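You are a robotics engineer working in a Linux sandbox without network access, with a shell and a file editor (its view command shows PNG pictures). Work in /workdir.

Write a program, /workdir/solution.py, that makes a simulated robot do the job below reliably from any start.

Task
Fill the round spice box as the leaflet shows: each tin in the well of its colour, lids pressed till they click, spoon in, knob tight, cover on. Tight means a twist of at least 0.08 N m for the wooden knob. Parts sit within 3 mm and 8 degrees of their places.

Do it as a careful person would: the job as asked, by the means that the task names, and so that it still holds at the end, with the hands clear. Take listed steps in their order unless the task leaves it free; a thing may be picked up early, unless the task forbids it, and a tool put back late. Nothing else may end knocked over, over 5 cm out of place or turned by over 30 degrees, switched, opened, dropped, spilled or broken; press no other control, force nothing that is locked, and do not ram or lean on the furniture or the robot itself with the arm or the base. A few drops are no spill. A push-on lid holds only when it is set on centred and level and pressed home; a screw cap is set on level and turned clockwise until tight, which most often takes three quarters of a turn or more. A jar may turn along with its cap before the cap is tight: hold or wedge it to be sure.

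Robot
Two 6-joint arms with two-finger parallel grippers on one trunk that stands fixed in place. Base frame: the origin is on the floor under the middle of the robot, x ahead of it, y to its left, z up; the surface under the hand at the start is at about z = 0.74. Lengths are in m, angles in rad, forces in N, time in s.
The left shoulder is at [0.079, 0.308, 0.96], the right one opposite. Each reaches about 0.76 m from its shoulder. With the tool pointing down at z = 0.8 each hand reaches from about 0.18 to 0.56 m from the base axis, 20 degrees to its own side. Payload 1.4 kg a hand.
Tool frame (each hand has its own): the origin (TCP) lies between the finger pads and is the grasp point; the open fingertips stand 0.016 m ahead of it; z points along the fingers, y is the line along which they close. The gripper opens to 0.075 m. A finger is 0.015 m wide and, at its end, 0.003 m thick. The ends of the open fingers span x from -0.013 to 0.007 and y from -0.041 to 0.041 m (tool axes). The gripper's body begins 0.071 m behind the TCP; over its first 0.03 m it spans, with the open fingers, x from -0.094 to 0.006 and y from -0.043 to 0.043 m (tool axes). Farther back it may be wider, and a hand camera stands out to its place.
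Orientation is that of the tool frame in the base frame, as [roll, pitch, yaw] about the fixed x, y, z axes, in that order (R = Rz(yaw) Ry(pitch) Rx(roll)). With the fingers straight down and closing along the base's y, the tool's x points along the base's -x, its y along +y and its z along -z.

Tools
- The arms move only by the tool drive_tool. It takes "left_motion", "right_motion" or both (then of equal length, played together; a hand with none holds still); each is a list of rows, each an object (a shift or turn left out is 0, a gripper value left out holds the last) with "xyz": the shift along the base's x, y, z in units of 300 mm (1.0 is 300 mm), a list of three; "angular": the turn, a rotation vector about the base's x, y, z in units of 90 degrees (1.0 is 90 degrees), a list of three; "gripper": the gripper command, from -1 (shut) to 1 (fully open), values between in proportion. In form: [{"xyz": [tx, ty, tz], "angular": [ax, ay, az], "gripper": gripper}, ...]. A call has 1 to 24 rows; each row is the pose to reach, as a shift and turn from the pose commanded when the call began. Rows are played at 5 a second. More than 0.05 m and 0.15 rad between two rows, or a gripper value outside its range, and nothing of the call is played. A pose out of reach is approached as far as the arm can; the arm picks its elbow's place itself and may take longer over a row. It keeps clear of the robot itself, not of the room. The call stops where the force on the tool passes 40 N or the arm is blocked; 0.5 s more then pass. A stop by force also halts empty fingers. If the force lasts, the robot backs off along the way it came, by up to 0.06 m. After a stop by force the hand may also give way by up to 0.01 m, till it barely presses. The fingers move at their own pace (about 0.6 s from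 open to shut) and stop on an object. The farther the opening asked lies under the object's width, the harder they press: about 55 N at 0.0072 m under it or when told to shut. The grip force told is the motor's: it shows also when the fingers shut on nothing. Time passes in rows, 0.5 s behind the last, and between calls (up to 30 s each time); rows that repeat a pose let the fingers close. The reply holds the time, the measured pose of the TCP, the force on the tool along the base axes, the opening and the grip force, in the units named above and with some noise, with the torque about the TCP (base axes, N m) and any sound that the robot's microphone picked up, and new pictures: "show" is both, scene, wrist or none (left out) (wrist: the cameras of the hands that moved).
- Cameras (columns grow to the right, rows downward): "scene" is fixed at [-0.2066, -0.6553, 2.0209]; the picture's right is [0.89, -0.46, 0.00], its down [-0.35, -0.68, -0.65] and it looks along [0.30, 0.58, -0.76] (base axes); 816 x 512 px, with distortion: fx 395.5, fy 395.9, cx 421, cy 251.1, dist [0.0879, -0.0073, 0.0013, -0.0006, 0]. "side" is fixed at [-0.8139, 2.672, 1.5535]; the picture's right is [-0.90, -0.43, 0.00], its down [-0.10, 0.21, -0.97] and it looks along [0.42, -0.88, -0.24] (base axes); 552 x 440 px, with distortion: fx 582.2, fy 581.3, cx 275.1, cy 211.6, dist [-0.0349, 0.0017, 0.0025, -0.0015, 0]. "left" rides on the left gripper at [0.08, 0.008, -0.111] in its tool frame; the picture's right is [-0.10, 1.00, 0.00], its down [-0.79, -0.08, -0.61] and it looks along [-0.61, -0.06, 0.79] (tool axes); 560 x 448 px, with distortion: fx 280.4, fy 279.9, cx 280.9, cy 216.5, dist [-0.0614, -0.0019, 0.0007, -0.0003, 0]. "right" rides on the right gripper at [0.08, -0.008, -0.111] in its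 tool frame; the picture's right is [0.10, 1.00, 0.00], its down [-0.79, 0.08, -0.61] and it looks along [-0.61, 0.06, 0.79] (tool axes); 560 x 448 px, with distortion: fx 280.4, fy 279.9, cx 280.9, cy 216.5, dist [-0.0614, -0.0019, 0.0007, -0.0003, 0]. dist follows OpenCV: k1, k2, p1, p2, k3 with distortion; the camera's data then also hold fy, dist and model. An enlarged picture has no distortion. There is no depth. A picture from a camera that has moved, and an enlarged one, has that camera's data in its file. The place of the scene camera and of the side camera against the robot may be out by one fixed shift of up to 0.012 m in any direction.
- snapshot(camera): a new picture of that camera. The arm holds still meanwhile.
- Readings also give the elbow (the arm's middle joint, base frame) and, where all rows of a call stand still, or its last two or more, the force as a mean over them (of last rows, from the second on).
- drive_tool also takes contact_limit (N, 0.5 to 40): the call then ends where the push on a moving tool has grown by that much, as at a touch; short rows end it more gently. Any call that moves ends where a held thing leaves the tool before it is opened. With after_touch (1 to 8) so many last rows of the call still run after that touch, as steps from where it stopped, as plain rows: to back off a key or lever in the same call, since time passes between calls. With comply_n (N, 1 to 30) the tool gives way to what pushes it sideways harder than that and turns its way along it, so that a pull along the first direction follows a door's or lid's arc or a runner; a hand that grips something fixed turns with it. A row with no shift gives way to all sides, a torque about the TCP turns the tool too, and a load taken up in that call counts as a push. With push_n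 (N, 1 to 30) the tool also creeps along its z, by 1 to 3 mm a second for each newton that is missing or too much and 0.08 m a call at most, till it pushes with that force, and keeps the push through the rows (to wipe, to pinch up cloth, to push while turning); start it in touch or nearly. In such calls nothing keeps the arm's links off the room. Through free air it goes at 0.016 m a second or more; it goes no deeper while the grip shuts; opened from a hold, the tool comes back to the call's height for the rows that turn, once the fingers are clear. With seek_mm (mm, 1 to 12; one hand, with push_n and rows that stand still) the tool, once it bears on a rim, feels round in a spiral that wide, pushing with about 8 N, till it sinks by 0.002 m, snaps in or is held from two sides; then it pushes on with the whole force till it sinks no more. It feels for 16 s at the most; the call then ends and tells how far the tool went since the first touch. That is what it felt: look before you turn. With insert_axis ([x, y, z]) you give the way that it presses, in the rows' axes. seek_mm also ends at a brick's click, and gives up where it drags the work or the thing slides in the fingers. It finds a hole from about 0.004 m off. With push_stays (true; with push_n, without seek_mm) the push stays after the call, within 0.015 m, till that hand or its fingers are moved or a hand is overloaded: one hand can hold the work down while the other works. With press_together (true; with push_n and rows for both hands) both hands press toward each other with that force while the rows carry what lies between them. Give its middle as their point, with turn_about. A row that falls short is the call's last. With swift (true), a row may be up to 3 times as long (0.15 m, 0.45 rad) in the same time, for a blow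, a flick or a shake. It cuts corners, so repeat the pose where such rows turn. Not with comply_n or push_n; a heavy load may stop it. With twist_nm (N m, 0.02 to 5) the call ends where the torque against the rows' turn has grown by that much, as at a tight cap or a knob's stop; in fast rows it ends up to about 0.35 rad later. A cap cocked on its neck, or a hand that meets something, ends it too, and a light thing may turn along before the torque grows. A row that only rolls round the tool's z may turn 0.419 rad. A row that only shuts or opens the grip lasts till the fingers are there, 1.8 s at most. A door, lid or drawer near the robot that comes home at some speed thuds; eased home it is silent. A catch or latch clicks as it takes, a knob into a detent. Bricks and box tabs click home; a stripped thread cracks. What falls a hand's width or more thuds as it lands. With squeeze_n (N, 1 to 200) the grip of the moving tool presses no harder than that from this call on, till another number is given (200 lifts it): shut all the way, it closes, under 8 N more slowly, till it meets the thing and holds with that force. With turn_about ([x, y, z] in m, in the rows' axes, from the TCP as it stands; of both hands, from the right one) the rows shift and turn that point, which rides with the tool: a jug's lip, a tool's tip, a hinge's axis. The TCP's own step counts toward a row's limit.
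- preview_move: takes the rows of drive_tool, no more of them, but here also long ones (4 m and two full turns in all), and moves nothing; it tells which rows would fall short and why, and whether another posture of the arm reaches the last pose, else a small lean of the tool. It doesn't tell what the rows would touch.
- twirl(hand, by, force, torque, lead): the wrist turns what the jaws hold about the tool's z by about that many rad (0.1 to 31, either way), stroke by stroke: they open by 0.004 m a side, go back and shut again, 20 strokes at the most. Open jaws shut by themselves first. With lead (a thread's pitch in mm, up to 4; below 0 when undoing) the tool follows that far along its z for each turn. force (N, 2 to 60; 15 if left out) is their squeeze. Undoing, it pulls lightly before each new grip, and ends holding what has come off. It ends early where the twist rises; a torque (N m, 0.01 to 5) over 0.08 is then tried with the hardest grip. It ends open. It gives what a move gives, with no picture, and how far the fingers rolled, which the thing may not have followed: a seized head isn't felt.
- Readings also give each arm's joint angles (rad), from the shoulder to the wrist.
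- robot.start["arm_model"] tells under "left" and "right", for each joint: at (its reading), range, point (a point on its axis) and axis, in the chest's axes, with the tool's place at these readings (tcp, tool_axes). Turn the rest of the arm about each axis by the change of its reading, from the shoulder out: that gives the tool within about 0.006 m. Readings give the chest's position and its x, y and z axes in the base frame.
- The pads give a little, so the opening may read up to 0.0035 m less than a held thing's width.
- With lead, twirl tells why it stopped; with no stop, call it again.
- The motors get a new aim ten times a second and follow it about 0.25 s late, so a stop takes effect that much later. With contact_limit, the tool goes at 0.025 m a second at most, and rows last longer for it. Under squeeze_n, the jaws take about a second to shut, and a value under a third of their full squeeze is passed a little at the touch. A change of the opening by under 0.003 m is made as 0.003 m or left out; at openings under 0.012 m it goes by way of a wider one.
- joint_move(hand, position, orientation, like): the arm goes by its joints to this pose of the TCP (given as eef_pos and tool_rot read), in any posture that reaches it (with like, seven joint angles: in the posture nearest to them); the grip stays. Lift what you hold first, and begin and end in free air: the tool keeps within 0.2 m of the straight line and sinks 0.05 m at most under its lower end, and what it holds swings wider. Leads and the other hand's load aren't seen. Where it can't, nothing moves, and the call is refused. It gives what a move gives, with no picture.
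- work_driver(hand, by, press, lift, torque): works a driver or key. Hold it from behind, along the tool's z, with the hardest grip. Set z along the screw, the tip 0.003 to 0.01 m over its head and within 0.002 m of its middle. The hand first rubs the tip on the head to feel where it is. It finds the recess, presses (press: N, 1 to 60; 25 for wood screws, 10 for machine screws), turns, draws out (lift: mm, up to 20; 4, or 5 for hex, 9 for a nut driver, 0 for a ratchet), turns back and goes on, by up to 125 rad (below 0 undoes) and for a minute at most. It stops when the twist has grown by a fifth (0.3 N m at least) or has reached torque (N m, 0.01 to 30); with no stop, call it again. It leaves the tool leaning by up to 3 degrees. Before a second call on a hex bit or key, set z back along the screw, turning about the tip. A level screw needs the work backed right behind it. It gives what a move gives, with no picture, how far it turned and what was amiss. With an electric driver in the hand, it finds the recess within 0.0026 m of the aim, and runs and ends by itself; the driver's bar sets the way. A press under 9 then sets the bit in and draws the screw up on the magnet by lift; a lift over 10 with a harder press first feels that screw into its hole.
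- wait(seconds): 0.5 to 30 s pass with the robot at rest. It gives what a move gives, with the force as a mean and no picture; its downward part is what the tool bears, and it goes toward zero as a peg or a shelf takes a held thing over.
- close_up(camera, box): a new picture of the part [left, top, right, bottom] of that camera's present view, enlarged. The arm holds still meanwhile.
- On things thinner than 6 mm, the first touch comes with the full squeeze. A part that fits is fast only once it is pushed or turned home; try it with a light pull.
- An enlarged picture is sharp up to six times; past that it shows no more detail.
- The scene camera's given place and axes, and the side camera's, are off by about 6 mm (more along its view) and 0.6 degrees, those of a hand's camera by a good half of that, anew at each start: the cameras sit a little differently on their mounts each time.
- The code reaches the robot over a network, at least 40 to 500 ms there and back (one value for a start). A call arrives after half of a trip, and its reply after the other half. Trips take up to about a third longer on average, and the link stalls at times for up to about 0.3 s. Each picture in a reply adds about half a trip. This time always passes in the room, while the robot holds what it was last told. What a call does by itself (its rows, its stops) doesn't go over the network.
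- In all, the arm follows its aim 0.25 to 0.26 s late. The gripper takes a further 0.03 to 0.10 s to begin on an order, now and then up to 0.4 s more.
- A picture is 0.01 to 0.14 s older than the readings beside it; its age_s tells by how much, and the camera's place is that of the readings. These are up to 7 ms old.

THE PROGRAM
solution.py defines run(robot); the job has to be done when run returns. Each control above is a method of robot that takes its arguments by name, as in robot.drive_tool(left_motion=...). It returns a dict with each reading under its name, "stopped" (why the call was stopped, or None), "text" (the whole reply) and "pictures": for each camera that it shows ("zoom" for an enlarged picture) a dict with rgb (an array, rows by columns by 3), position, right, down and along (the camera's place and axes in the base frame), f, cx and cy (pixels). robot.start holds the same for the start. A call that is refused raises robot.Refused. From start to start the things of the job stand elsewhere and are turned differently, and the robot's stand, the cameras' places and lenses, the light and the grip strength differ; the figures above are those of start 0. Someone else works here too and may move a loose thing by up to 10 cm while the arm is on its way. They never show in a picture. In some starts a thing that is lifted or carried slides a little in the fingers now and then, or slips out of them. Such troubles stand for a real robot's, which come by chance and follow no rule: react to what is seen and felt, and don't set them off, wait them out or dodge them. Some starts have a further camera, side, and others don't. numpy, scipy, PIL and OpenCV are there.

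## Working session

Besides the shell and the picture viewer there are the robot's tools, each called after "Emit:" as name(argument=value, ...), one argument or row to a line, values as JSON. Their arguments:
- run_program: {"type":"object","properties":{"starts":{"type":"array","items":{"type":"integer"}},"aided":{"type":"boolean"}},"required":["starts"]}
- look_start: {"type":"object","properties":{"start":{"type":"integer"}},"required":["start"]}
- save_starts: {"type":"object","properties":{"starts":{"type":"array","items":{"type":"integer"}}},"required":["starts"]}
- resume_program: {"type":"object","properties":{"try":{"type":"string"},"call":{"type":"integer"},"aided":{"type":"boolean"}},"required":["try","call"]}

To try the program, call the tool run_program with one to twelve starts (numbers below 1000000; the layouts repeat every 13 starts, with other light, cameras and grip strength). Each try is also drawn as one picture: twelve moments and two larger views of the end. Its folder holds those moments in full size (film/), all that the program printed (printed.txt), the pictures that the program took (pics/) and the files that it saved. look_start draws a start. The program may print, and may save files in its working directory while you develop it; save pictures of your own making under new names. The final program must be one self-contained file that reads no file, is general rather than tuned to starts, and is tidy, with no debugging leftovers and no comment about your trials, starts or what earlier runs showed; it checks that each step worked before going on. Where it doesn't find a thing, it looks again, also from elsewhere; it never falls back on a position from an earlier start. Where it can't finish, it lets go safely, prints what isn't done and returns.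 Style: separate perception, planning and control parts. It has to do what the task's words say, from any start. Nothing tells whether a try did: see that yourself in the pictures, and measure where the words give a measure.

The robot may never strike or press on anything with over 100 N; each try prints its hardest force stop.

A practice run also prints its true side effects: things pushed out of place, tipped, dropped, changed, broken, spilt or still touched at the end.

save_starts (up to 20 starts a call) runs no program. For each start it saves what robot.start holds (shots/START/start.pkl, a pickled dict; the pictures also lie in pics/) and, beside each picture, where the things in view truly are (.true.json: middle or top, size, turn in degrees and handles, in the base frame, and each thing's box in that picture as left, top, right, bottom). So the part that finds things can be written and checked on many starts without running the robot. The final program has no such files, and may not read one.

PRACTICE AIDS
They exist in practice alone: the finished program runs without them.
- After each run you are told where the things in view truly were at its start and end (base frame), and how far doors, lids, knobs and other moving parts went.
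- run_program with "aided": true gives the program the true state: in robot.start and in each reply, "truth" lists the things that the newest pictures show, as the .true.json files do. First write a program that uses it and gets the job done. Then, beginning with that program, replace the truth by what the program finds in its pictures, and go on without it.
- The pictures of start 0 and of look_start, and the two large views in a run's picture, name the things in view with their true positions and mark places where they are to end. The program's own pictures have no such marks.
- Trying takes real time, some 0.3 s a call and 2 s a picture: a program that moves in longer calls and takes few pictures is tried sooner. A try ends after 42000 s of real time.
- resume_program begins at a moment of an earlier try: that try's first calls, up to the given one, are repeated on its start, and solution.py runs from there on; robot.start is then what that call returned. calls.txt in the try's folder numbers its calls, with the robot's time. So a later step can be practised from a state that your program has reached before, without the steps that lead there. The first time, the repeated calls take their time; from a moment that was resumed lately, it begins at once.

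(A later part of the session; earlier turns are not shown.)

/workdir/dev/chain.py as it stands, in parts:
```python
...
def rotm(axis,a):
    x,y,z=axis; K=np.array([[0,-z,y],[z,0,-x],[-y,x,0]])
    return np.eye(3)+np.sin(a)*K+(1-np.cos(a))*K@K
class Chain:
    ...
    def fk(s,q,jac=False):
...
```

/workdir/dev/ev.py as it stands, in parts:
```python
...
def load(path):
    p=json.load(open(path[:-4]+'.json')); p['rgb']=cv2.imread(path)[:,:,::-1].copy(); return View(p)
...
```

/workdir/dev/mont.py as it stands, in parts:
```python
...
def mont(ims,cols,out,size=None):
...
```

```bash
cd /workdir && cat dev/ev.py dev/boxfit.py dev/meas.py dev/fing.py dev/mont.py dev/cal.py
```

```text
import numpy as np,cv2,json
from scipy.spatial.transform import Rotation as Rot
class View:
    def __init__(s,p):
        s.rgb=p['rgb']; s.o=np.array(p['position'],float)
        s.R=Rot.from_matrix(np.array([p['right'],p['down'],p['along']]).T).as_matrix()
        s.f=np.array([p['f'],p.get('fy',p['f'])]); s.c=np.array([p['cx'],p['cy']]); s.k=np.array(p.get('dist',np.zeros(5)),float)
        s.img=cv2.GaussianBlur(np.sqrt(s.rgb.astype(np.float32)+4)*16,(0,0),0.7)
    def pc(s,X):
        x=X[...,0]/X[...,2]; y=X[...,1]/X[...,2]; r2=x*x+y*y; k=s.k
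        g=1+r2*(k[0]+r2*(k[1]+r2*k[4]))
        return np.stack([x*g+2*k[2]*x*y+k[3]*(r2+2*x*x),y*g+k[2]*(r2+2*y*y)+2*k[3]*x*y],-1)*s.f+s.c
    def proj(s,P): return s.pc((np.asarray(P)-s.o)@s.R)
    def ray(s,u):
        K=np.array([[s.f[0],0,s.c[0]],[0,s.f[1],s.c[1]],[0,0,1]])
        n=cv2.undistortPoints(np.asarray(u,float).reshape(-1,1,2),K,s.k).reshape(-1,2)
        return np.c_[n,np.ones(len(n))]@s.R.T
    def hit(s,u,z):
        d=s.ray(u); return s.o+d*((z-s.o[2])/d[:,2])[:,None]
def load(path):
    p=json.load(open(path[:-4]+'.json')); p['rgb']=cv2.imread(path)[:,:,::-1].copy(); return View(p)
def circ(c,r,a0=0,a1=360,n=48):
    a=np.radians(a0+(a1-a0)*(np.arange(n)+0.5)/n)
    return np.array(c)+r*np.c_[np.cos(a),np.sin(a),0*a], np.c_[-np.sin(a),np.cos(a),0*a]
def profiles(v,u,n,L):
    o=np.arange(-L-1,L+1.01,0.5); t=np.c_[-n[:,1],n[:,0]]; acc=0
    for k in(-2,-1,0,1,2):
        g=(u+k*t)[:,None]+o[None,:,None]*n[:,None]
        acc=acc+cv2.remap(v.img,g[...,0].astype(np.float32),g[...,1].astype(np.float32),cv2.INTER_LINEAR,borderMode=cv2.BORDER_REPLICATE)
    return o[2:-2],np.linalg.norm(acc[:,3:-1]-acc[:,1:-3],axis=2)/5
def fit(v,fn,x,sig,Ls=(12,8,5,3,2,2)):
    """fn(x)->(points,tangents) in camera coordinates"""
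    x=np.array(x,float); x0=x.copy(); sig=np.array(sig,float)
    for L in Ls:
        P,T=fn(x); u=v.pc(P); t=v.pc(P+1e-4*T)-u; t/=np.linalg.norm(t,axis=1)[:,None]; n=np.c_[t[:,1],-t[:,0]]
        o,g=profiles(v,u,n,L)
        pk=np.zeros_like(g,bool); pk[:,1:-1]=(g[:,1:-1]>=g[:,:-2])&(g[:,1:-1]>g[:,2:])
        i=np.argmax(pk*np.minimum(g,15)*np.exp(-0.5*(o/L*1.3)**2),1).clip(1,len(o)-2); r=np.arange(len(u))
        a,b,c=g[r,i-1],g[r,i],g[r,i+1]; d=o[i]+0.25*(a-c)/np.minimum(a-2*b+c,-1e-6)
        H,W=v.rgb.shape[:2]
        w0=np.minimum(b/5,1)*pk[r,i]*(u[:,0]>3)&1 if 0 else np.minimum(b/5,1)*pk[r,i]*((u[:,0]>3)&(u[:,0]<W-4)&(u[:,1]>3)&(u[:,1]<H-4))
        Jm=np.array([((v.pc(fn(x+np.eye(len(x))[k]*1e-6)[0])-u)*n).sum(1)/1e-6 for k in range(len(x))]).T
        dx=np.zeros(len(x))
        for sc in(L/2,L/3,L/4,L/5,L/6):
            w=w0/(1+((d-Jm@dx)/max(sc,0.3))**2)**2
            A=Jm.T@(Jm*w[:,None])/0.25+np.diag(1/sig**2); dx=np.linalg.solve(A,Jm.T@(w*d)/0.25-(x-x0)/sig**2)
        x=x+dx
    res=d-Jm@dx
    return x,dict(inl=np.mean((np.abs(res)<0.7)&(w0>0.3)),rms=np.sqrt((w*res**2).sum()/w.sum()),sd=np.sqrt(np.diag(np.linalg.inv(A))),u=u,res=res,w=w,n=n,A=A)
def draw(v,info,k=2):
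    im=cv2.resize((255*(v.rgb[:,:,::-1]/255.)**0.75).astype('uint8'),None,fx=k,fy=k,interpolation=cv2.INTER_CUBIC)
    for u,w in zip(info['u'],info['w']): cv2.circle(im,tuple(int(round(16*((a+.5)*k-.5))) for a in u),16,(0,255,0) if w>0.3 else (255,0,255),-1,cv2.LINE_AA,4)
    return im
import sys; sys.path.insert(0,'dev')
from ev import *
from chain import *
import pickle
np.set_printoptions(precision=4,suppress=True,linewidth=200)
WC=np.array([[0.058*np.cos(a),0.058*np.sin(a),0] for a in np.radians(30+60*np.arange(6))]+[[0,0,0]])
def boxmodel(R0,cam,g=None):
    # origin: centre of the plane of the wells' inner edges
    def fn(x):
        R=Rot.from_rotvec(x[3:6]).as_matrix()@R0; rw,rl,zl,hx,hr=x[6:11] if g is None else g
        cs=[circ(c,rw,n=40) for c in WC]+[circ([hx,0,0],hr,n=16)]
        for c in WC:
            a=np.degrees(np.arctan2(*(c-cam)[[1,0]])); cs.append(circ(c+[0,0,zl],rl,a-55,a+55,14))
        return np.vstack([c[0] for c in cs])@R.T+x[:3],np.vstack([c[1] for c in cs])@R.T
    return fn
def coarse(v,fn,x,rng=40):
    P,T=fn(x); u=v.pc(P); t=v.pc(P+1e-4*T)-u; t/=np.linalg.norm(t,axis=1)[:,None]; n=np.c_[t[:,1],-t[:,0]]
    im=cv2.GaussianBlur(v.img,(0,0),1.2); gx=cv2.Sobel(im,-1,1,0)/8; gy=cv2.Sobel(im,-1,0,1)/8
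    pad=lambda a:np.pad(a,((400,400),(400,400),(0,0))); gx=pad(gx);gy=pad(gy); S=0
    for (a,b),(p,q) in zip(np.round(u).astype(int)+400,n):
        if rng<a<gx.shape[1]-rng-1 and rng<b<gx.shape[0]-rng-1:
            sl=np.s_[b-rng:b+rng+1,a-rng:a+rng+1]; S=S+np.minimum(np.linalg.norm(gx[sl]*p+gy[sl]*q,axis=2),4)
    j,i=np.unravel_index(S.argmax(),S.shape); d=np.array([(i-rng)/v.f[0],(j-rng)/v.f[1],0])*x[2]
    x=x.copy(); x[:3]+=d; return x
def boxfit(v,c,yaw,g=None):
    R0=v.R.T@Rot.from_rotvec([0,0,yaw]).as_matrix(); t0=v.R.T@(np.array(c)-v.o); cam=-R0.T@t0
    fn=boxmodel(R0,cam,g); x=np.r_[t0,0,0,0]; sig=[.02]*3+[.1]*3
    if g is None: x=np.r_[x,0.0258,0.0235,-0.021,-0.0755,0.0057]; sig+=[.001]*5
    x=coarse(v,fn,x); x,i=fit(v,fn,x,sig,(8,6,5,4,3,2,2,2))
    return x,Rot.from_rotvec(x[3:6]).as_matrix()@R0,i
if __name__=='__main__':
    L=pickle.load(open('runs/005_start0/log.pkl','rb')); G=[];Wt=[]
    for tag,r,cmd in L:
        if tag=='pose':
            v=View(list(r['pictures'].values())[0]); x,R,i=boxfit(v,[0.454,-0.008,0.769],0)
            G.append(np.r_[x[6:],i['inl'],i['rms']])
    G=np.array(G); print(np.median(G,0),np.percentile(G,[25,75],axis=0))
    cv2.imwrite('v/a.png',draw(v,i))
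import sys,pickle; sys.path.insert(0,'dev')
from ev import *
from chain import *
from mont import mont
np.set_printoptions(precision=2,suppress=True,linewidth=200)
st=pickle.load(open('shots/0/start.pkl','rb'))
CAL={'right':np.r_[np.radians([0.11,0.51,-0.02,-0.14,0.74,-0.47]),-2.6e-3,-0.16e-3,-1.79e-3,np.radians([0.15,0.27,-0.03])],
     'left':np.r_[np.radians([-0.87,0.1,1.04,-0.46,-1.29,1.16]),0.51e-3,-1.15e-3,-5.41e-3,np.radians([-0.37,0.04,-0.04])]}
def views(run):
    out=[]
    for tag,r,cmd in pickle.load(open(f'runs/{run}/log.pkl','rb')):
        if tag=='go': last=r; continue
        k=list(r['pictures'])[0]
        if k!='zoom': h=k
        if tag in('leaf','side'): continue
        v=View(r['pictures'][k]); C=Chain(st,h); x=CAL[h]; q=np.array(last[h+'_joint angles'])[J]
        p,R=C.fk(q); p2,R2=C.fk(q+x[:6]); v.o=p2+R2@(R.T@(v.o-p)+x[6:9]); v.R=R2@Rot.from_rotvec(x[9:12]).as_matrix()@R.T@v.R
        v.tag=tag; v.zoom=k=='zoom'; v.last=last; out.append(v)
    return out
def section(v,c,w=35,z0=0.735,z1=0.815,k=8):
    """picture resampled on the upright plane through c that faces the camera"""
    d=np.array(c)-v.o[:2]; d/=np.linalg.norm(d); s=np.array([d[1],-d[0],0])
    a,b=np.meshgrid(np.arange(-w,w,1/k)/1e3,np.arange(z1*1e3,z0*1e3,-1/k)/1e3)
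    P=np.r_[c,0]+a[...,None]*s+b[...,None]*np.array([0,0,1.]); u=v.proj(P).astype('float32')
    im=cv2.remap(v.rgb[:,:,::-1].copy(),u[...,0],u[...,1],cv2.INTER_CUBIC); return (255*(im/255.)**0.6).astype('uint8')
def rev(v,c,z,rings,names,x0,fixed,free_z=False,Ls=(14,10,7,5,3,2,2)):
    """rings(x)-> list of (r,z,a0,a1) with angles measured from the direction to the camera"""
    from boxfit import coarse
    c=np.r_[c,z]; a=np.degrees(np.arctan2(*(v.o-c)[[1,0]]))
    def fn(x):
        R=Rot.from_rotvec(x[3:6]).as_matrix(); d=dict(zip(names,x[6:])); d.update(fixed)
        cs=[circ([0,0,zz],r,a+a0,a+a1,max(8,int((a1-a0)/6))) for r,zz,a0,a1 in rings(d)]
        return (np.vstack([k[0] for k in cs])@R.T)@v.R+x[:3],np.vstack([k[1] for k in cs])@R.T@v.R
    x=np.r_[(c-v.o)@v.R,0,0,0,x0]; x=coarse(v,fn,x,60)
    x,i=fit(v,fn,x,[.005,.005,.005,.004,.004,1e-6]+[.002]*len(x0),Ls)
    print('  at',np.round((v.o+v.R@x[:3])*1e3,1),'tilt',np.degrees(x[3:5]),{n:round(float(a*1e3),2) for n,a in zip(names,x[6:])},'inl %.2f'%i['inl'])
    return draw(v,i,1)
if __name__=='__main__':
    V=[v for v in views('003_start0') if v.zoom]; print([v.tag for v in V]); out=[]
    for v in V:
        print(v.tag)
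        if v.tag=='tin': out.append(rev(v,[0.438,0.545],0.74,lambda d:[(0.025,d['h'],110,250),(d['ri'],d['h'],0,360),(d['rb'],0,-70,70)],['h','ri','rb'],[0.042,0.0232,0.0245],{}))
        if v.tag=='lid': out.append(rev(v,[0.37,-0.532],0.74,lambda d:[(0.0255,d['zd'],0,360),(d['rk'],d['zd'],-70,70),(d['rt'],0.022,0,360),(d['rk'],d['zc'],-70,70),(d['ri'],d['zi'],0,360)],['zd','rk','rt','zc','ri','zi'],[0.006,0.007,0.0055,0.0205,0.021,0.005],{}))
        if v.tag=='stud': out.append(rev(v,[0.479,-0.245],0.81,lambda d:[(d['rt'],0,0,360),(d['rw'],d['zw'],0,360),(d['rw'],d['zg'],-70,70),(d['rs'],d['zw'],-70,70)],['rt','rw','zw','zg','rs'],[0.002,0.009,-0.012,-0.014,0.003],{}))
        if v.tag=='spoon': out.append(rev(v,[0.439,-0.38],0.748,lambda d:[(d['r'],0,-70,70),(d['r'],d['h'],-150,150),(d['ri'],d['h'],-110,110)],['r','h','ri'],[0.015,0.02,0.0055],{}))
        if v.tag=='knob': out.append(rev(v,[0.273,-0.452],0.74,lambda d:[(d['rb'],0,-70,70),(d['r'],d['z1'],-70,70),(d['r'],d['z2'],-100,100),(d['rt'],d['h'],0,360)],['rb','r','z1','z2','rt','h'],[0.011,0.015,0.014,0.025,0.010,0.029],{}))
    mont(out,3,'v/a.png')
import sys,pickle; sys.path.insert(0,'dev')
from ev import *
from mont import mont
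from scipy.optimize import least_squares
np.set_printoptions(precision=2,suppress=True,linewidth=200)
L=pickle.load(open('runs/006_start0/log.pkl','rb')); V=[]
def tool_view(p,r,h):
    v=View(p); R=Rot.from_euler('xyz',r[h+'_tool_rot']).as_matrix(); v.o=R.T@(v.o-r[h+'_eef_pos']); v.R=R.T@v.R; v.w=r[h+'_gripper_width']; return v
for t,r,c in L:
    if t=='go': last=r
    if t=='ownz': V.append(tool_view(r['pictures']['zoom'],last,'left'))
print([ (v.o*1e3).round(1) for v in V], V[0].R)
def tri(obs):
    # obs: view index, side, pixel
    def res(X): return np.concatenate([V[i].proj([X[0],s*(X[1]+V[i].w/2),X[2]])-u for i,s,u in obs])
    s=least_squares(res,[0,0,0.016],x_scale=1e-3); print(s.x*1e3,np.abs(s.fun).max()); return s.x
def contour(v):
    g=cv2.GaussianBlur(v.rgb[:,:,0].astype('float32'),(0,0),0.8); m=g<95
    n,lab,stt,_=cv2.connectedComponentsWithStats(m.astype('uint8')); m=np.isin(lab,[k for k in range(1,n) if stt[k,4]>4000])
    cs,_=cv2.findContours(m.astype('uint8'),cv2.RETR_EXTERNAL,cv2.CHAIN_APPROX_NONE); return cs
for i,v in enumerate(V):
    for c in contour(v): print(i,[tuple(int(a) for a in p[0]) for p in cv2.approxPolyDP(c,1.0,True)])
ims=[]
for i in(0,2,4):
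    for c in contour(V[i]):
        x,y=c[c[:,0,1].argmin(),0]; ims.append(cv2.resize((255*(V[i].rgb[y-8:y+62,x-35:x+35,::-1]/255.)**.5).astype('uint8'),None,fx=4.5,fy=4.5,interpolation=cv2.INTER_CUBIC))
mont(ims,5,'v/a.png')
import sys,cv2,numpy as np
def mont(ims,cols,out,size=None):
    ims=[cv2.imread(i) if isinstance(i,str) else i for i in ims]
    if size: ims=[cv2.resize(i,size,interpolation=cv2.INTER_AREA if size[0]<i.shape[1] else cv2.INTER_CUBIC) for i in ims]
    h=max(i.shape[0] for i in ims); w=max(i.shape[1] for i in ims)
    rows=(len(ims)+cols-1)//cols
    M=np.zeros((rows*h,cols*w,3),np.uint8)
    for k,i in enumerate(ims):
        M[(k//cols)*h:(k//cols)*h+i.shape[0],(k%cols)*w:(k%cols)*w+i.shape[1]]=i
    cv2.imwrite(out,M)
if __name__=='__main__':
    mont(sys.argv[3:],int(sys.argv[1]),sys.argv[2])
from boxfit import *
from scipy.optimize import least_squares
st=pickle.load(open('shots/0/start.pkl','rb'))
L=pickle.load(open('runs/005_start0/log.pkl','rb'))
for k in(0,1): print([l for l in L[k][1]['text'].split('\n') if not l.startswith(('left','chest'))], L[k][1]['stopped'])
D=pickle.load(open('dev/plant.pkl','rb'))
np.set_printoptions(precision=2,suppress=True,linewidth=200)
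for h in('right','left'):
    C=Chain(st,h); E=[d for d in D if d['h']==h]
    sg=np.zeros(6); prev=E[0]['q']; pl=prev.copy()
    for d in E:
        pl=np.clip(pl,d['q']-np.radians(.2),d['q']+np.radians(.2)); d['sg']=(d['q']-pl)/np.radians(.2)
    E=[d for k,d in enumerate(E) if d['tag']=='pose' or k%6==0][1:]
    def pred(x,d):
        p,R,Jm=C.fk(d['q'],True)
        # readings are a little noisy: camera mount in the tool frame from the joints
        g=np.array([0,Jm[2,1],Jm[2,2],Jm[2,3],Jm[2,4],0])
        p2,R2=C.fk(d['q']+x[:6]+x[12:18]*d['sg']+x[18:24]*g)
        dR=R2@Rot.from_rotvec(x[9:12]).as_matrix()@R.T
        return p2+R2@(R.T@(d['vo']-p)+x[6:9]),dR@d['vR']
    def res(x,mask):
        out=[]
        for d in E:
            o,Rc=pred(x,d); t=d['Rc'].T@(np.array([0.454,-0.008,0.7685])-d['oc'])
            out+=list((o+Rc@t-[0.454,-0.008,0.7685])/0.0005)+list(Rot.from_matrix(Rc@d['Rc'].T).as_rotvec()/0.003)
        return np.r_[out,x/mask]
    for name,m in(('off',[.03]*6+[.003]*3+[.006]*3+[1e-7]*12),('+play',[.03]*6+[.003]*3+[.006]*3+[.005]*6+[1e-7]*6),('+sag',[.03]*6+[.003]*3+[.006]*3+[.005]*6+[.05]*6)):
        s=least_squares(res,np.zeros(24),args=(np.array(m),),x_scale=np.array(m)); r=s.fun[:-24].reshape(-1,6); x=s.x
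        print(h,name,'mm',r[:,:3].std(0)*.5,'deg',np.degrees(r[:,3:].std(0)*.003),'off',np.degrees(x[:6]),'cam',x[6:9]*1e3,np.degrees(x[9:12]),'play',np.degrees(x[12:18]),'sag',np.degrees(x[18:24]))
```

View /workdir/start0/pics/000_scene.png

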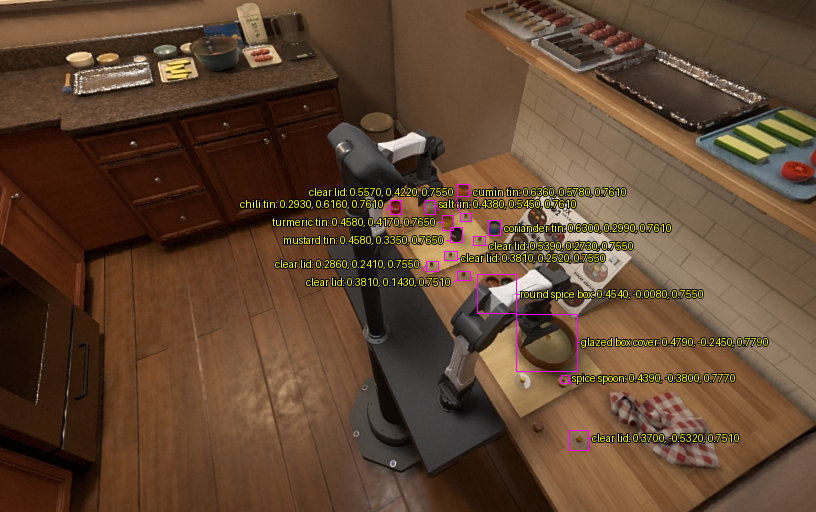

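```bash
cd /workdir && ls runs/002_start0/pics runs/003_start0/pics runs/007_start0/pics runs/006_start0/pics && cat solution.py | head -80 && python dev/mont.py 2 v/a.png start0/pics/000_left.png start0/pics/000_right.png && cat shots/0/pics/000_left.true.json | head -c 1500
```

```text
runs/002_start0/pics:
000_left.json
000_left.png
000_right.json
000_right.png
000_scene.json
000_scene.png
000_side.json
000_side.png
002_right.json
002_right.png
004_right.json
004_right.png
005_zoom.json
005_zoom.png
006_zoom.json
006_zoom.png
009_right.json
009_right.png
010_zoom.json
010_zoom.png
012_right.json
012_right.png
014_right.json
014_right.png
015_zoom.json
015_zoom.png
018_right.json
018_right.png
021_left.json
021_left.png
022_zoom.json
022_zoom.png

runs/003_start0/pics:
000_left.json
000_left.png
000_right.json
000_right.png
000_scene.json
000_scene.png
000_side.json
000_side.png
003_zoom.json
003_zoom.png
004_zoom.json
004_zoom.png
005_zoom.json
005_zoom.png
006_zoom.json
006_zoom.png
007_zoom.json
007_zoom.png
008_zoom.json
008_zoom.png
012_right.json
012_right.png
013_zoom.json
013_zoom.png
015_right.json
015_right.png
017_zoom.json
017_zoom.png
020_right.json
020_right.png
022_zoom.json
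022_zoom.png
025_right.json
025_right.png
026_zoom.json
026_zoom.png
029_right.json
029_right.png
030_zoom.json
030_zoom.png
033_right.json
033_right.png
034_zoom.json
034_zoom.png
037_right.json
037_right.png
038_zoom.json
038_zoom.png
043_left.json
043_left.png
044_zoom.json
044_zoom.png
046_left.json
046_left.png
047_zoom.json
047_zoom.png
048_zoom.json
048_zoom.png

runs/006_start0/pics:
000_left.json
000_left.png
000_right.json
000_right.png
000_scene.json
000_scene.png
000_side.json
000_side.png
004_left.json
004_left.png
005_zoom.json
005_zoom.png
008_left.json
008_left.png
009_zoom.json
009_zoom.png
011_left.json
011_left.png
012_zoom.json
012_zoom.png
014_left.json
014_left.png
015_zoom.json
015_zoom.png
018_left.json
018_left.png
019_zoom.json
019_zoom.png
025_right.json
025_right.png
026_zoom.json
026_zoom.png
029_right.json
029_right.png
030_zoom.json
030_zoom.png
032_right.json
032_right.png
033_zoom.json
033_zoom.png
036_right.json
036_right.png
037_zoom.json
037_zoom.png

runs/007_start0/pics:
000_left.json
000_left.png
000_right.json
000_right.png
000_scene.json
000_scene.png
000_side.json
000_side.png
006_right.json
006_right.png
007_zoom.json
007_zoom.png
009_right.json
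009_right.png
010_zoom.json
010_zoom.png
013_right.json
013_right.png
014_zoom.json
014_zoom.png
import numpy as np, pickle, cv2
from scipy.spatial.transform import Rotation as Rot
DOWN = np.diag([-1.0, 1.0, -1.0])
def rz(a): return Rot.from_rotvec([0,0,a]).as_matrix()
def ry(a): return Rot.from_rotvec([0,a,0]).as_matrix()
def rx(a): return Rot.from_rotvec([a,0,0]).as_matrix()
LOG=[]
class X:
    def __init__(s, robot):
        s.r=robot; s.last=robot.start
        s.cmd={h:s.pose(h) for h in ('left','right')}
        s.n=0
    def pose(s,h):
        return np.array(s.last[h+'_eef_pos']), Rot.from_euler('xyz',s.last[h+'_tool_rot']).as_matrix()
    def note(s,tag,rep):
        s.last=rep if 'time_s' in rep else s.last; LOG.append((tag,rep,{h:(v[0].copy(),v[1].copy()) for h,v in s.cmd.items()}))
        return rep
    def go(s,h,p,R=None,grip=None,step=0.045,hold=0,verbose=False,**kw):
        p0,R0=s.cmd[h]; p=np.array(p,float)
        R=R0 if R is None else R
        rv=Rot.from_matrix(R@R0.T).as_rotvec()
        n=int(max(1,np.ceil(np.linalg.norm(p-p0)/step),np.ceil(np.linalg.norm(rv)/0.14)))
        if n+hold>24:
            s.go(h,(p+p0)/2,Rot.from_rotvec(rv/2).as_matrix()@R0,grip,step)
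            return s.go(h,p,R,grip,step,hold,verbose,**kw)
        rows=[]
        for i in list(range(1,n+1))+[n]*hold:
            row={'xyz':list((p-p0)*i/n/0.3),'angular':list(rv*i/n/(np.pi/2))}
            if grip is not None: row['gripper']=grip
            rows.append(row)
        rep=s.r.drive_tool(**{h+'_motion':rows},**kw)
        s.cmd[h]=(p,R)
        s.note('go',rep)
        q,Q=s.pose(h)
        if verbose or 'reach' in rep['text']: print('go',h,np.round(p,4),'err mm',np.round((q-p)*1e3,1),'deg',np.round(np.degrees(Rot.from_matrix(Q@R.T).as_rotvec()),1),'F',rep[h+'_contact_force'],'w',rep[h+'_gripper_width'],'t',rep['time_s'],rep['stopped'])
        if verbose: print(rep['text'])
        return rep
    def snap(s,c,tag='snap'):
        return s.note(tag,s.r.snapshot(camera=c))
    def zoom(s,c,box,tag='zoom'):
        return s.note(tag,s.r.close_up(camera=c,box=box))
    def save(s,name='log.pkl'):
        pickle.dump(LOG,open(name,'wb'))
import numpy as np
from scipy.spatial.transform import Rotation as Rot
J=[0,1,3,4,5,6]
def rotm(axis,a):
    x,y,z=axis; K=np.array([[0,-z,y],[z,0,-x],[-y,x,0]])
    return np.eye(3)+np.sin(a)*K+(1-np.cos(a))*K@K
class Chain:
    def __init__(s,start,h):
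        m=start['arm_model'][h]; o=np.array(start['chest position'])
        s.at=np.array(m['at'])[J]; s.lo,s.hi=np.array(m['range'])[J].T
        s.pts=np.array(m['point'])[J]+o; a=np.array(m['axis'])[J]; s.ax=a/np.linalg.norm(a,axis=1)[:,None]
        s.tcp=np.array(m['tcp'])+o; s.R=Rot.from_matrix(np.array(m['tool_axes']).T).as_matrix()
    def fk(s,q,jac=False):
        R=np.eye(3); t=np.zeros(3); A=[];P=[]
        for i in range(6):
            A.append(R@s.ax[i]); P.append(R@s.pts[i]+t)
            Ri=rotm(s.ax[i],q[i]-s.at[i]); t=t+R@(s.pts[i]-Ri@s.pts[i]); R=R@Ri
        p=R@s.tcp+t; Rt=R@s.R
        if not jac: return p,Rt
        A=np.array(A);P=np.array(P)
        return p,Rt,np.vstack([np.cross(A,p-P).T,A.T])
    def ik(s,p,R,q):
        q=np.array(q,float)
        for _ in range(60):
            p1,R1,Jm=s.fk(q,True)
            e=np.r_[p-p1,Rot.from_matrix(R@R1.T).as_rotvec()]
            if np.abs(e).max()<1e-6: break
            d=np.linalg.solve(Jm.T@Jm+1e-6*np.eye(6),Jm.T@e); d*=min(1,0.3/np.abs(d).max())
            q=np.clip(q+d,s.lo,s.hi)
        return q,np.abs(e).max()
def run(robot):
    x=X(robot); rng=np.random.default_rng(1)
    for h,sg in(('left',1),('right',-1)):
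        C=Chain(robot.start,h)
        p,R=x.pose(h); p=p+[0,0,-0.01]
        rep=robot.joint_move(hand=h,position=list(p),orientation=list(Rot.from_matrix(R).as_euler('xyz')),like=x.last[h+'_joint angles'])
        x.cmd[h]=(p,R); x.note('jm',rep)
{"time_s": 0.0, "things": [{"name": "round spice box", "centre": [0.454, -0.008, 0.755], "size": [0.19, 0.19, 0.03], "yaw": -90.0, "tilt": 0, "foot_top_z": [0.74, 0.77], "box": [-24, 152, 98, 256]}, {"name": "turmeric tin", "centre": [0.458, 0.417, 0.765], "size": [0.05, 0.05, 0.042], "yaw": -90.0, "tilt": 0, "foot_top_z": [0.744, 0.786], "box": [277, 188, 312, 232]}, {"name": "chili tin", "centre": [0.293, 0.616, 0.761], "size": [0.05, 0.05, 0.042], "yaw": -34.0, "tilt": 0, "foot_top_z": [0.74, 0.782], "box": [438, 59, 503, 117]}, {"name": "salt tin", "centre": [0.438, 0.545, 0.761], "size": [0.05, 0.05, 0.042], "yaw": 90.0, "tilt": 0, "foot_top_z": [0.74, 0.782], "box": [365, 173, 407, 216]}, {"name": "mint tin", "centre": [0.264, -0.064, 0.761], "size": [0.05, 0.05, 0.042], "yaw": -48.0, "tilt": 0, "foot_top_z": [0.74, 0.782]}, {"name": "cumin tin", "centre": [0.636, 0.578, 0.761], "size": [0.05, 0.05, 0.042], "yaw": 43.0, "tilt": 0, "foot_top_z": [0.74, 0.782]}, {"name": "mustard tin", "centre": [0.458, 0.335, 0.765], "size": [0.05, 0.05, 0.042], "yaw": -90.0, "tilt": 0, "foot_top_z": [0.744, 0.786], "box": [219, 190, 257, 233]}, {"name": "coriander tin", "centre": [0.63, 0.299, 0.761], "size": [0.05, 0.05, 0.042], "yaw": 61.0, "tilt": 0, "foot_top_z": [0.74, 0.782], "box": [218, 266, 249, 300]}, {"name": "spice spoon", "centre": [0.439, -0.38, 0.777], "size": [0.016, 0.009, 0.059], "yaw": -90.0, "tilt": 0, "foot_top_z": [0.748, 0.807]}, {"name": "glazed box cover", "cent
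```

View /workdir/v/a.png

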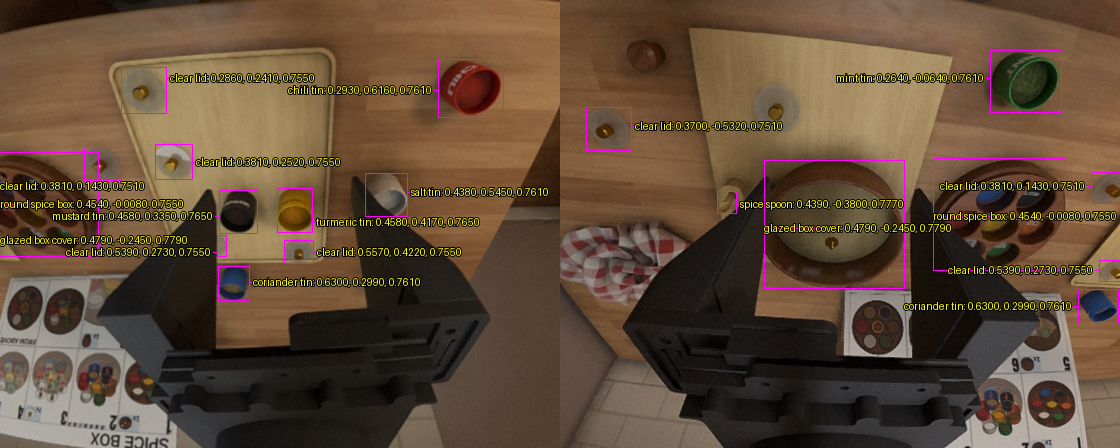

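```bash
cd /workdir && python - <<'E'
import sys; sys.path.insert(0,'dev')
from mont import *
g=lambda p:(255*(cv2.imread(p)[::-1,::-1]/255.)**0.7).astype('uint8')
mont([g(f'runs/002_start0/pics/{n}_zoom.png') for n in('005','006','010','015')],2,'v/a.png')
mont([g(f'runs/003_start0/pics/{n}_zoom.png') for n in('013','017','022','026','030','034','038','044','047')],3,'v/b.png',(448,358))
E
```

```text
(no output)
```

View /workdir/v/a.png

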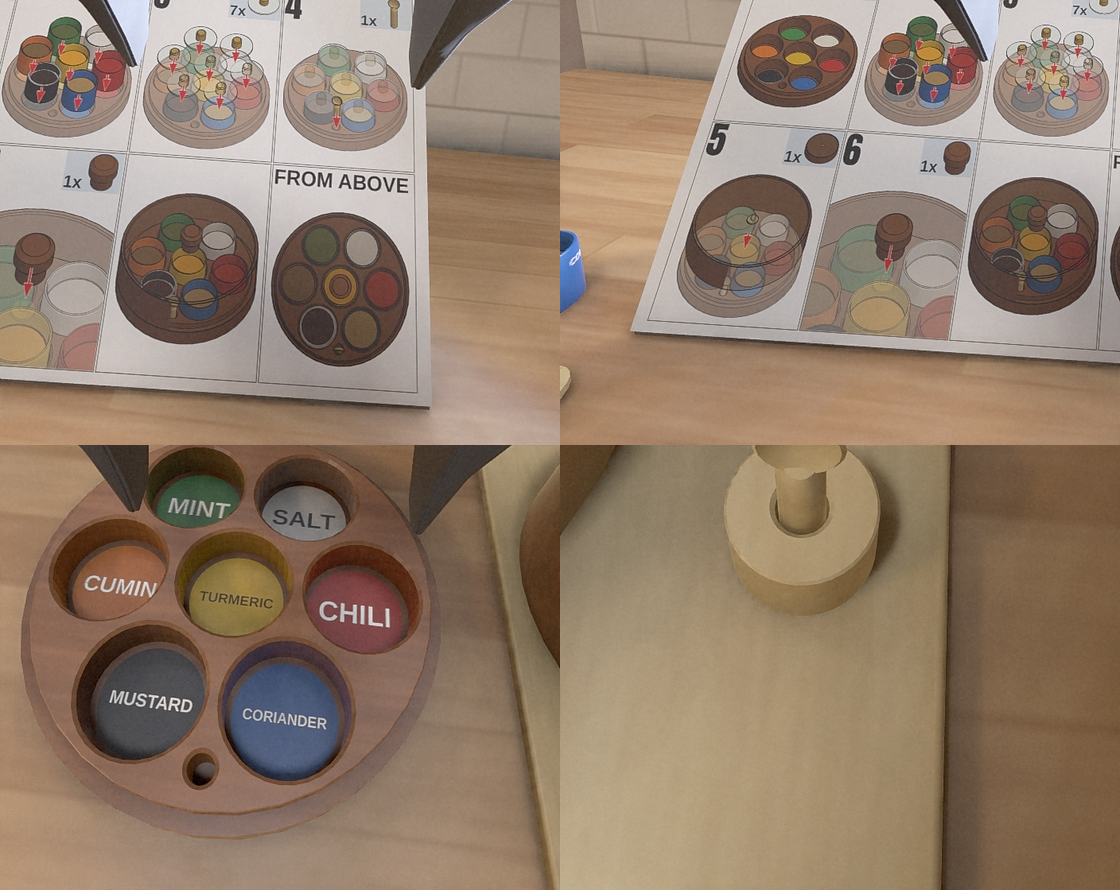

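View /workdir/v/b.png

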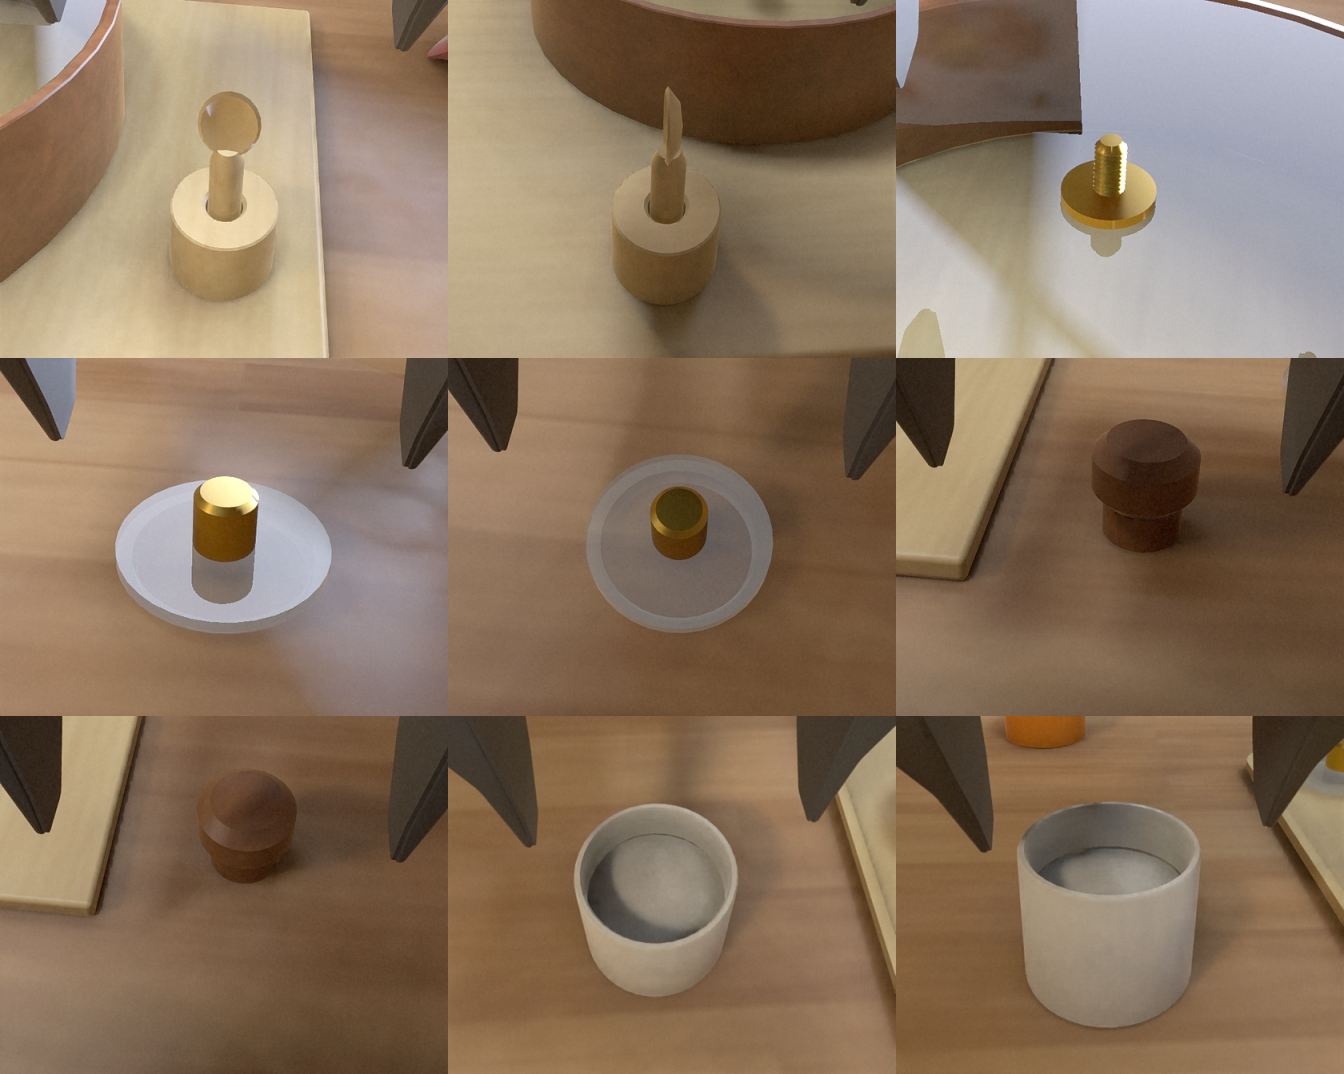

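```bash
cd /workdir && python - <<'E'
import sys,pickle; sys.path.insert(0,'dev')
from chain import *
np.set_printoptions(precision=4,suppress=True,linewidth=200)
for k in (0,5,9):
  st=pickle.load(open(f'shots/{k}/start.pkl','rb'))
  for h in('left','right'):
    C=Chain(st,h); 
    q=np.zeros(6); p,R,Jm=C.fk(q,True)
    if k==0 and h=='left':
        print(C.lo,C.hi); print(Jm[3:].T); print(R)
        Rr=np.eye(3); t=np.zeros(3)
        for i in range(6):
            print(Rr@C.pts[i]+t); Ri=rotm(C.ax[i],q[i]-C.at[i]); t=t+Rr@(C.pts[i]-Ri@C.pts[i]); Rr=Rr@Ri
    print(k,h,p,st['chest position'])
L=pickle.load(open('runs/008_start0/log.pkl','rb')); print(L[-1][1]['text']); print(L[-1][1].keys())
E
cat dev/fric.py
```

```text
[-2.5831 -1.5359  0.0349 -1.5359  0.0349 -2.0595] [3.0194 2.0595 3.0543 1.5359 3.1067 2.0595]
[[ 0.      0.     -1.    ]
 [ 0.0001  1.      0.    ]
 [ 0.0001  1.     -0.    ]
 [ 0.0001  1.      0.    ]
 [-1.      0.0001 -0.    ]
 [ 0.0001  1.     -0.    ]]
[[ 1.      0.0001 -0.0001]
 [-0.0001  0.     -1.    ]
 [-0.0001  1.      0.    ]]
[0.0599 0.2999 0.9191]
[0.0799 0.2999 0.96  ]
[0.0799 0.2999 1.224 ]
[0.0198 0.2999 1.469 ]
[-0.0197  0.2999  1.543 ]
[0.0198 0.2646 1.5431]
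0 left [0.0638 0.1336 1.543 ] [-0.0001, -0.0001, 0.96]
0 right [ 0.0639 -0.1337  1.5432] [-0.0001, -0.0001, 0.96]
5 left [0.0642 0.1337 1.5431] [0.0001, -0.0, 0.96]
5 right [ 0.0639 -0.1336  1.543 ] [0.0001, -0.0, 0.96]
9 left [0.064  0.1337 1.5429] [-0.0001, -0.0, 0.9599]
9 right [ 0.0639 -0.1336  1.543 ] [-0.0001, -0.0, 0.9599]
import sys,pickle,glob; sys.path.insert(0,'dev')
from chain import *
np.set_printoptions(precision=2,suppress=True,linewidth=220)
for f in sorted(glob.glob('runs/00[89]*/log.pkl')):
    st,L=pickle.load(open(f,'rb'))
    for h in('left','right'):
        C=Chain(st,h); prev=None; rows=[]; creep=[]
        for tag,r,cmd in L:
            q=np.array(r[h+'_joint angles'])[J]; qc,e=C.ik(*cmd[h],q)
            if prev is not None and tag=='small' and np.abs(qc-pc).max()>0.01:
                p,R,Jm=C.fk(q,True); rows.append((q-prev,qc-q,np.hypot(p[0]-0.06,abs(p[1])-0.3),q))
            if tag=='wait' and np.abs(q-prev).max()>0: creep.append(np.abs(q-prev))
            if tag=='press' and h=='right': print('  z',cmd[h][0][2].round(3),np.array(r['right_eef_pos'])*1e3,r['right_contact_force'],r['right_moment'],np.degrees(qc-q))
            prev=q; pc=qc
        dq=np.array([r[0] for r in rows]); e=np.degrees([r[1] for r in rows]); rad=np.array([r[2] for r in rows])-0.4
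        print(f,h,'creep',np.degrees(np.mean(creep,0)),np.degrees(np.max(creep,0)))
        for j in range(6):
            m=np.abs(dq[:,j])>0.005; s=np.sign(dq[m,j]); A=np.c_[s,s*rad[m]*10,s*0+1,rad[m]*10]; k=np.linalg.lstsq(A,e[m,j],rcond=None)[0]
            print('   ',j,m.sum(),'band,band/dm,bias,bias/dm',k,'res %.2f'%np.std(e[m,j]-A@k))Traceback (most recent call last):
  File "<stdin>", line 15, in <module>
TypeError: tuple indices must be integers or slices, not str
```

```bash
cd /workdir && python - <<'E'
import sys; sys.path.insert(0,'dev')
from mont import *
import glob
ims=[]
for k in (1,2,3,4,5,6,7,8,9,10,11,12):
    ims.append(cv2.imread(f'shots/{k}/pics/000_{"left" if k%2 else "right"}.png'))
mont(ims,4,'v/a.png',(400,320))
E
```

```text
(no output)
```

View /workdir/v/a.png

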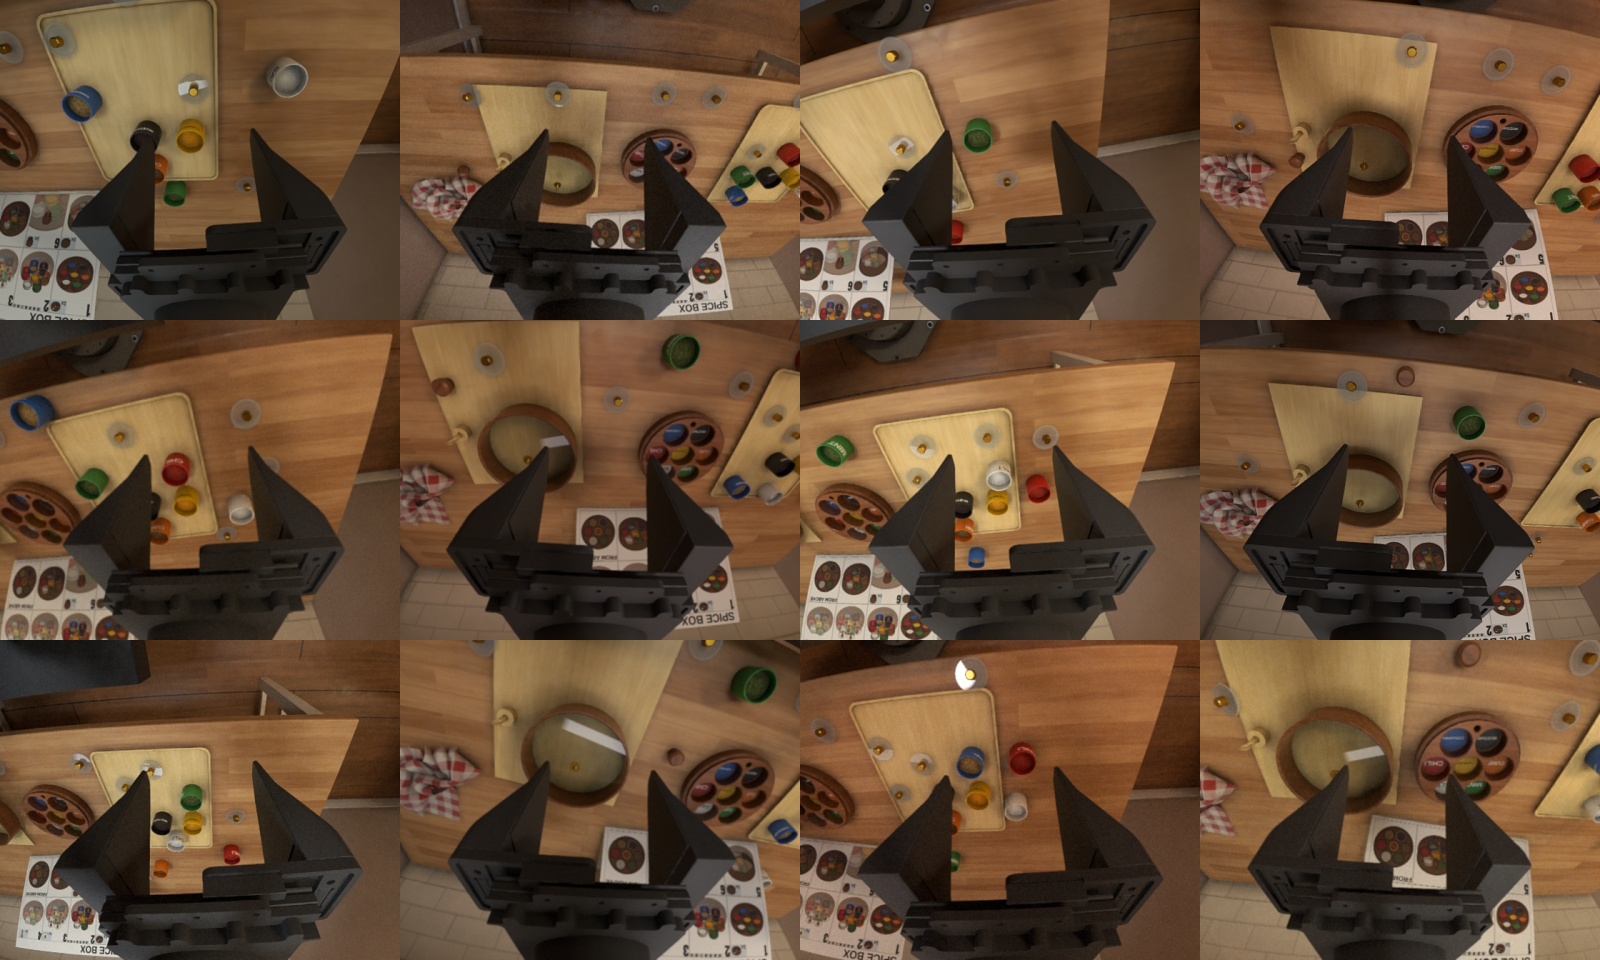

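```bash
cd /workdir && python - <<'E'
import sys; sys.path.insert(0,'dev')
from mont import *
g=lambda p:(255*(cv2.imread(p)/255.)**0.5).astype('uint8')
mont([g(f'runs/007_start0/pics/{n}_zoom.png') for n in('007','010','014')]+[g(f'runs/006_start0/pics/{n}_zoom.png') for n in('005','012','019','026','030','037')],3,'v/a.png')
E
```

```text
(no output)
```

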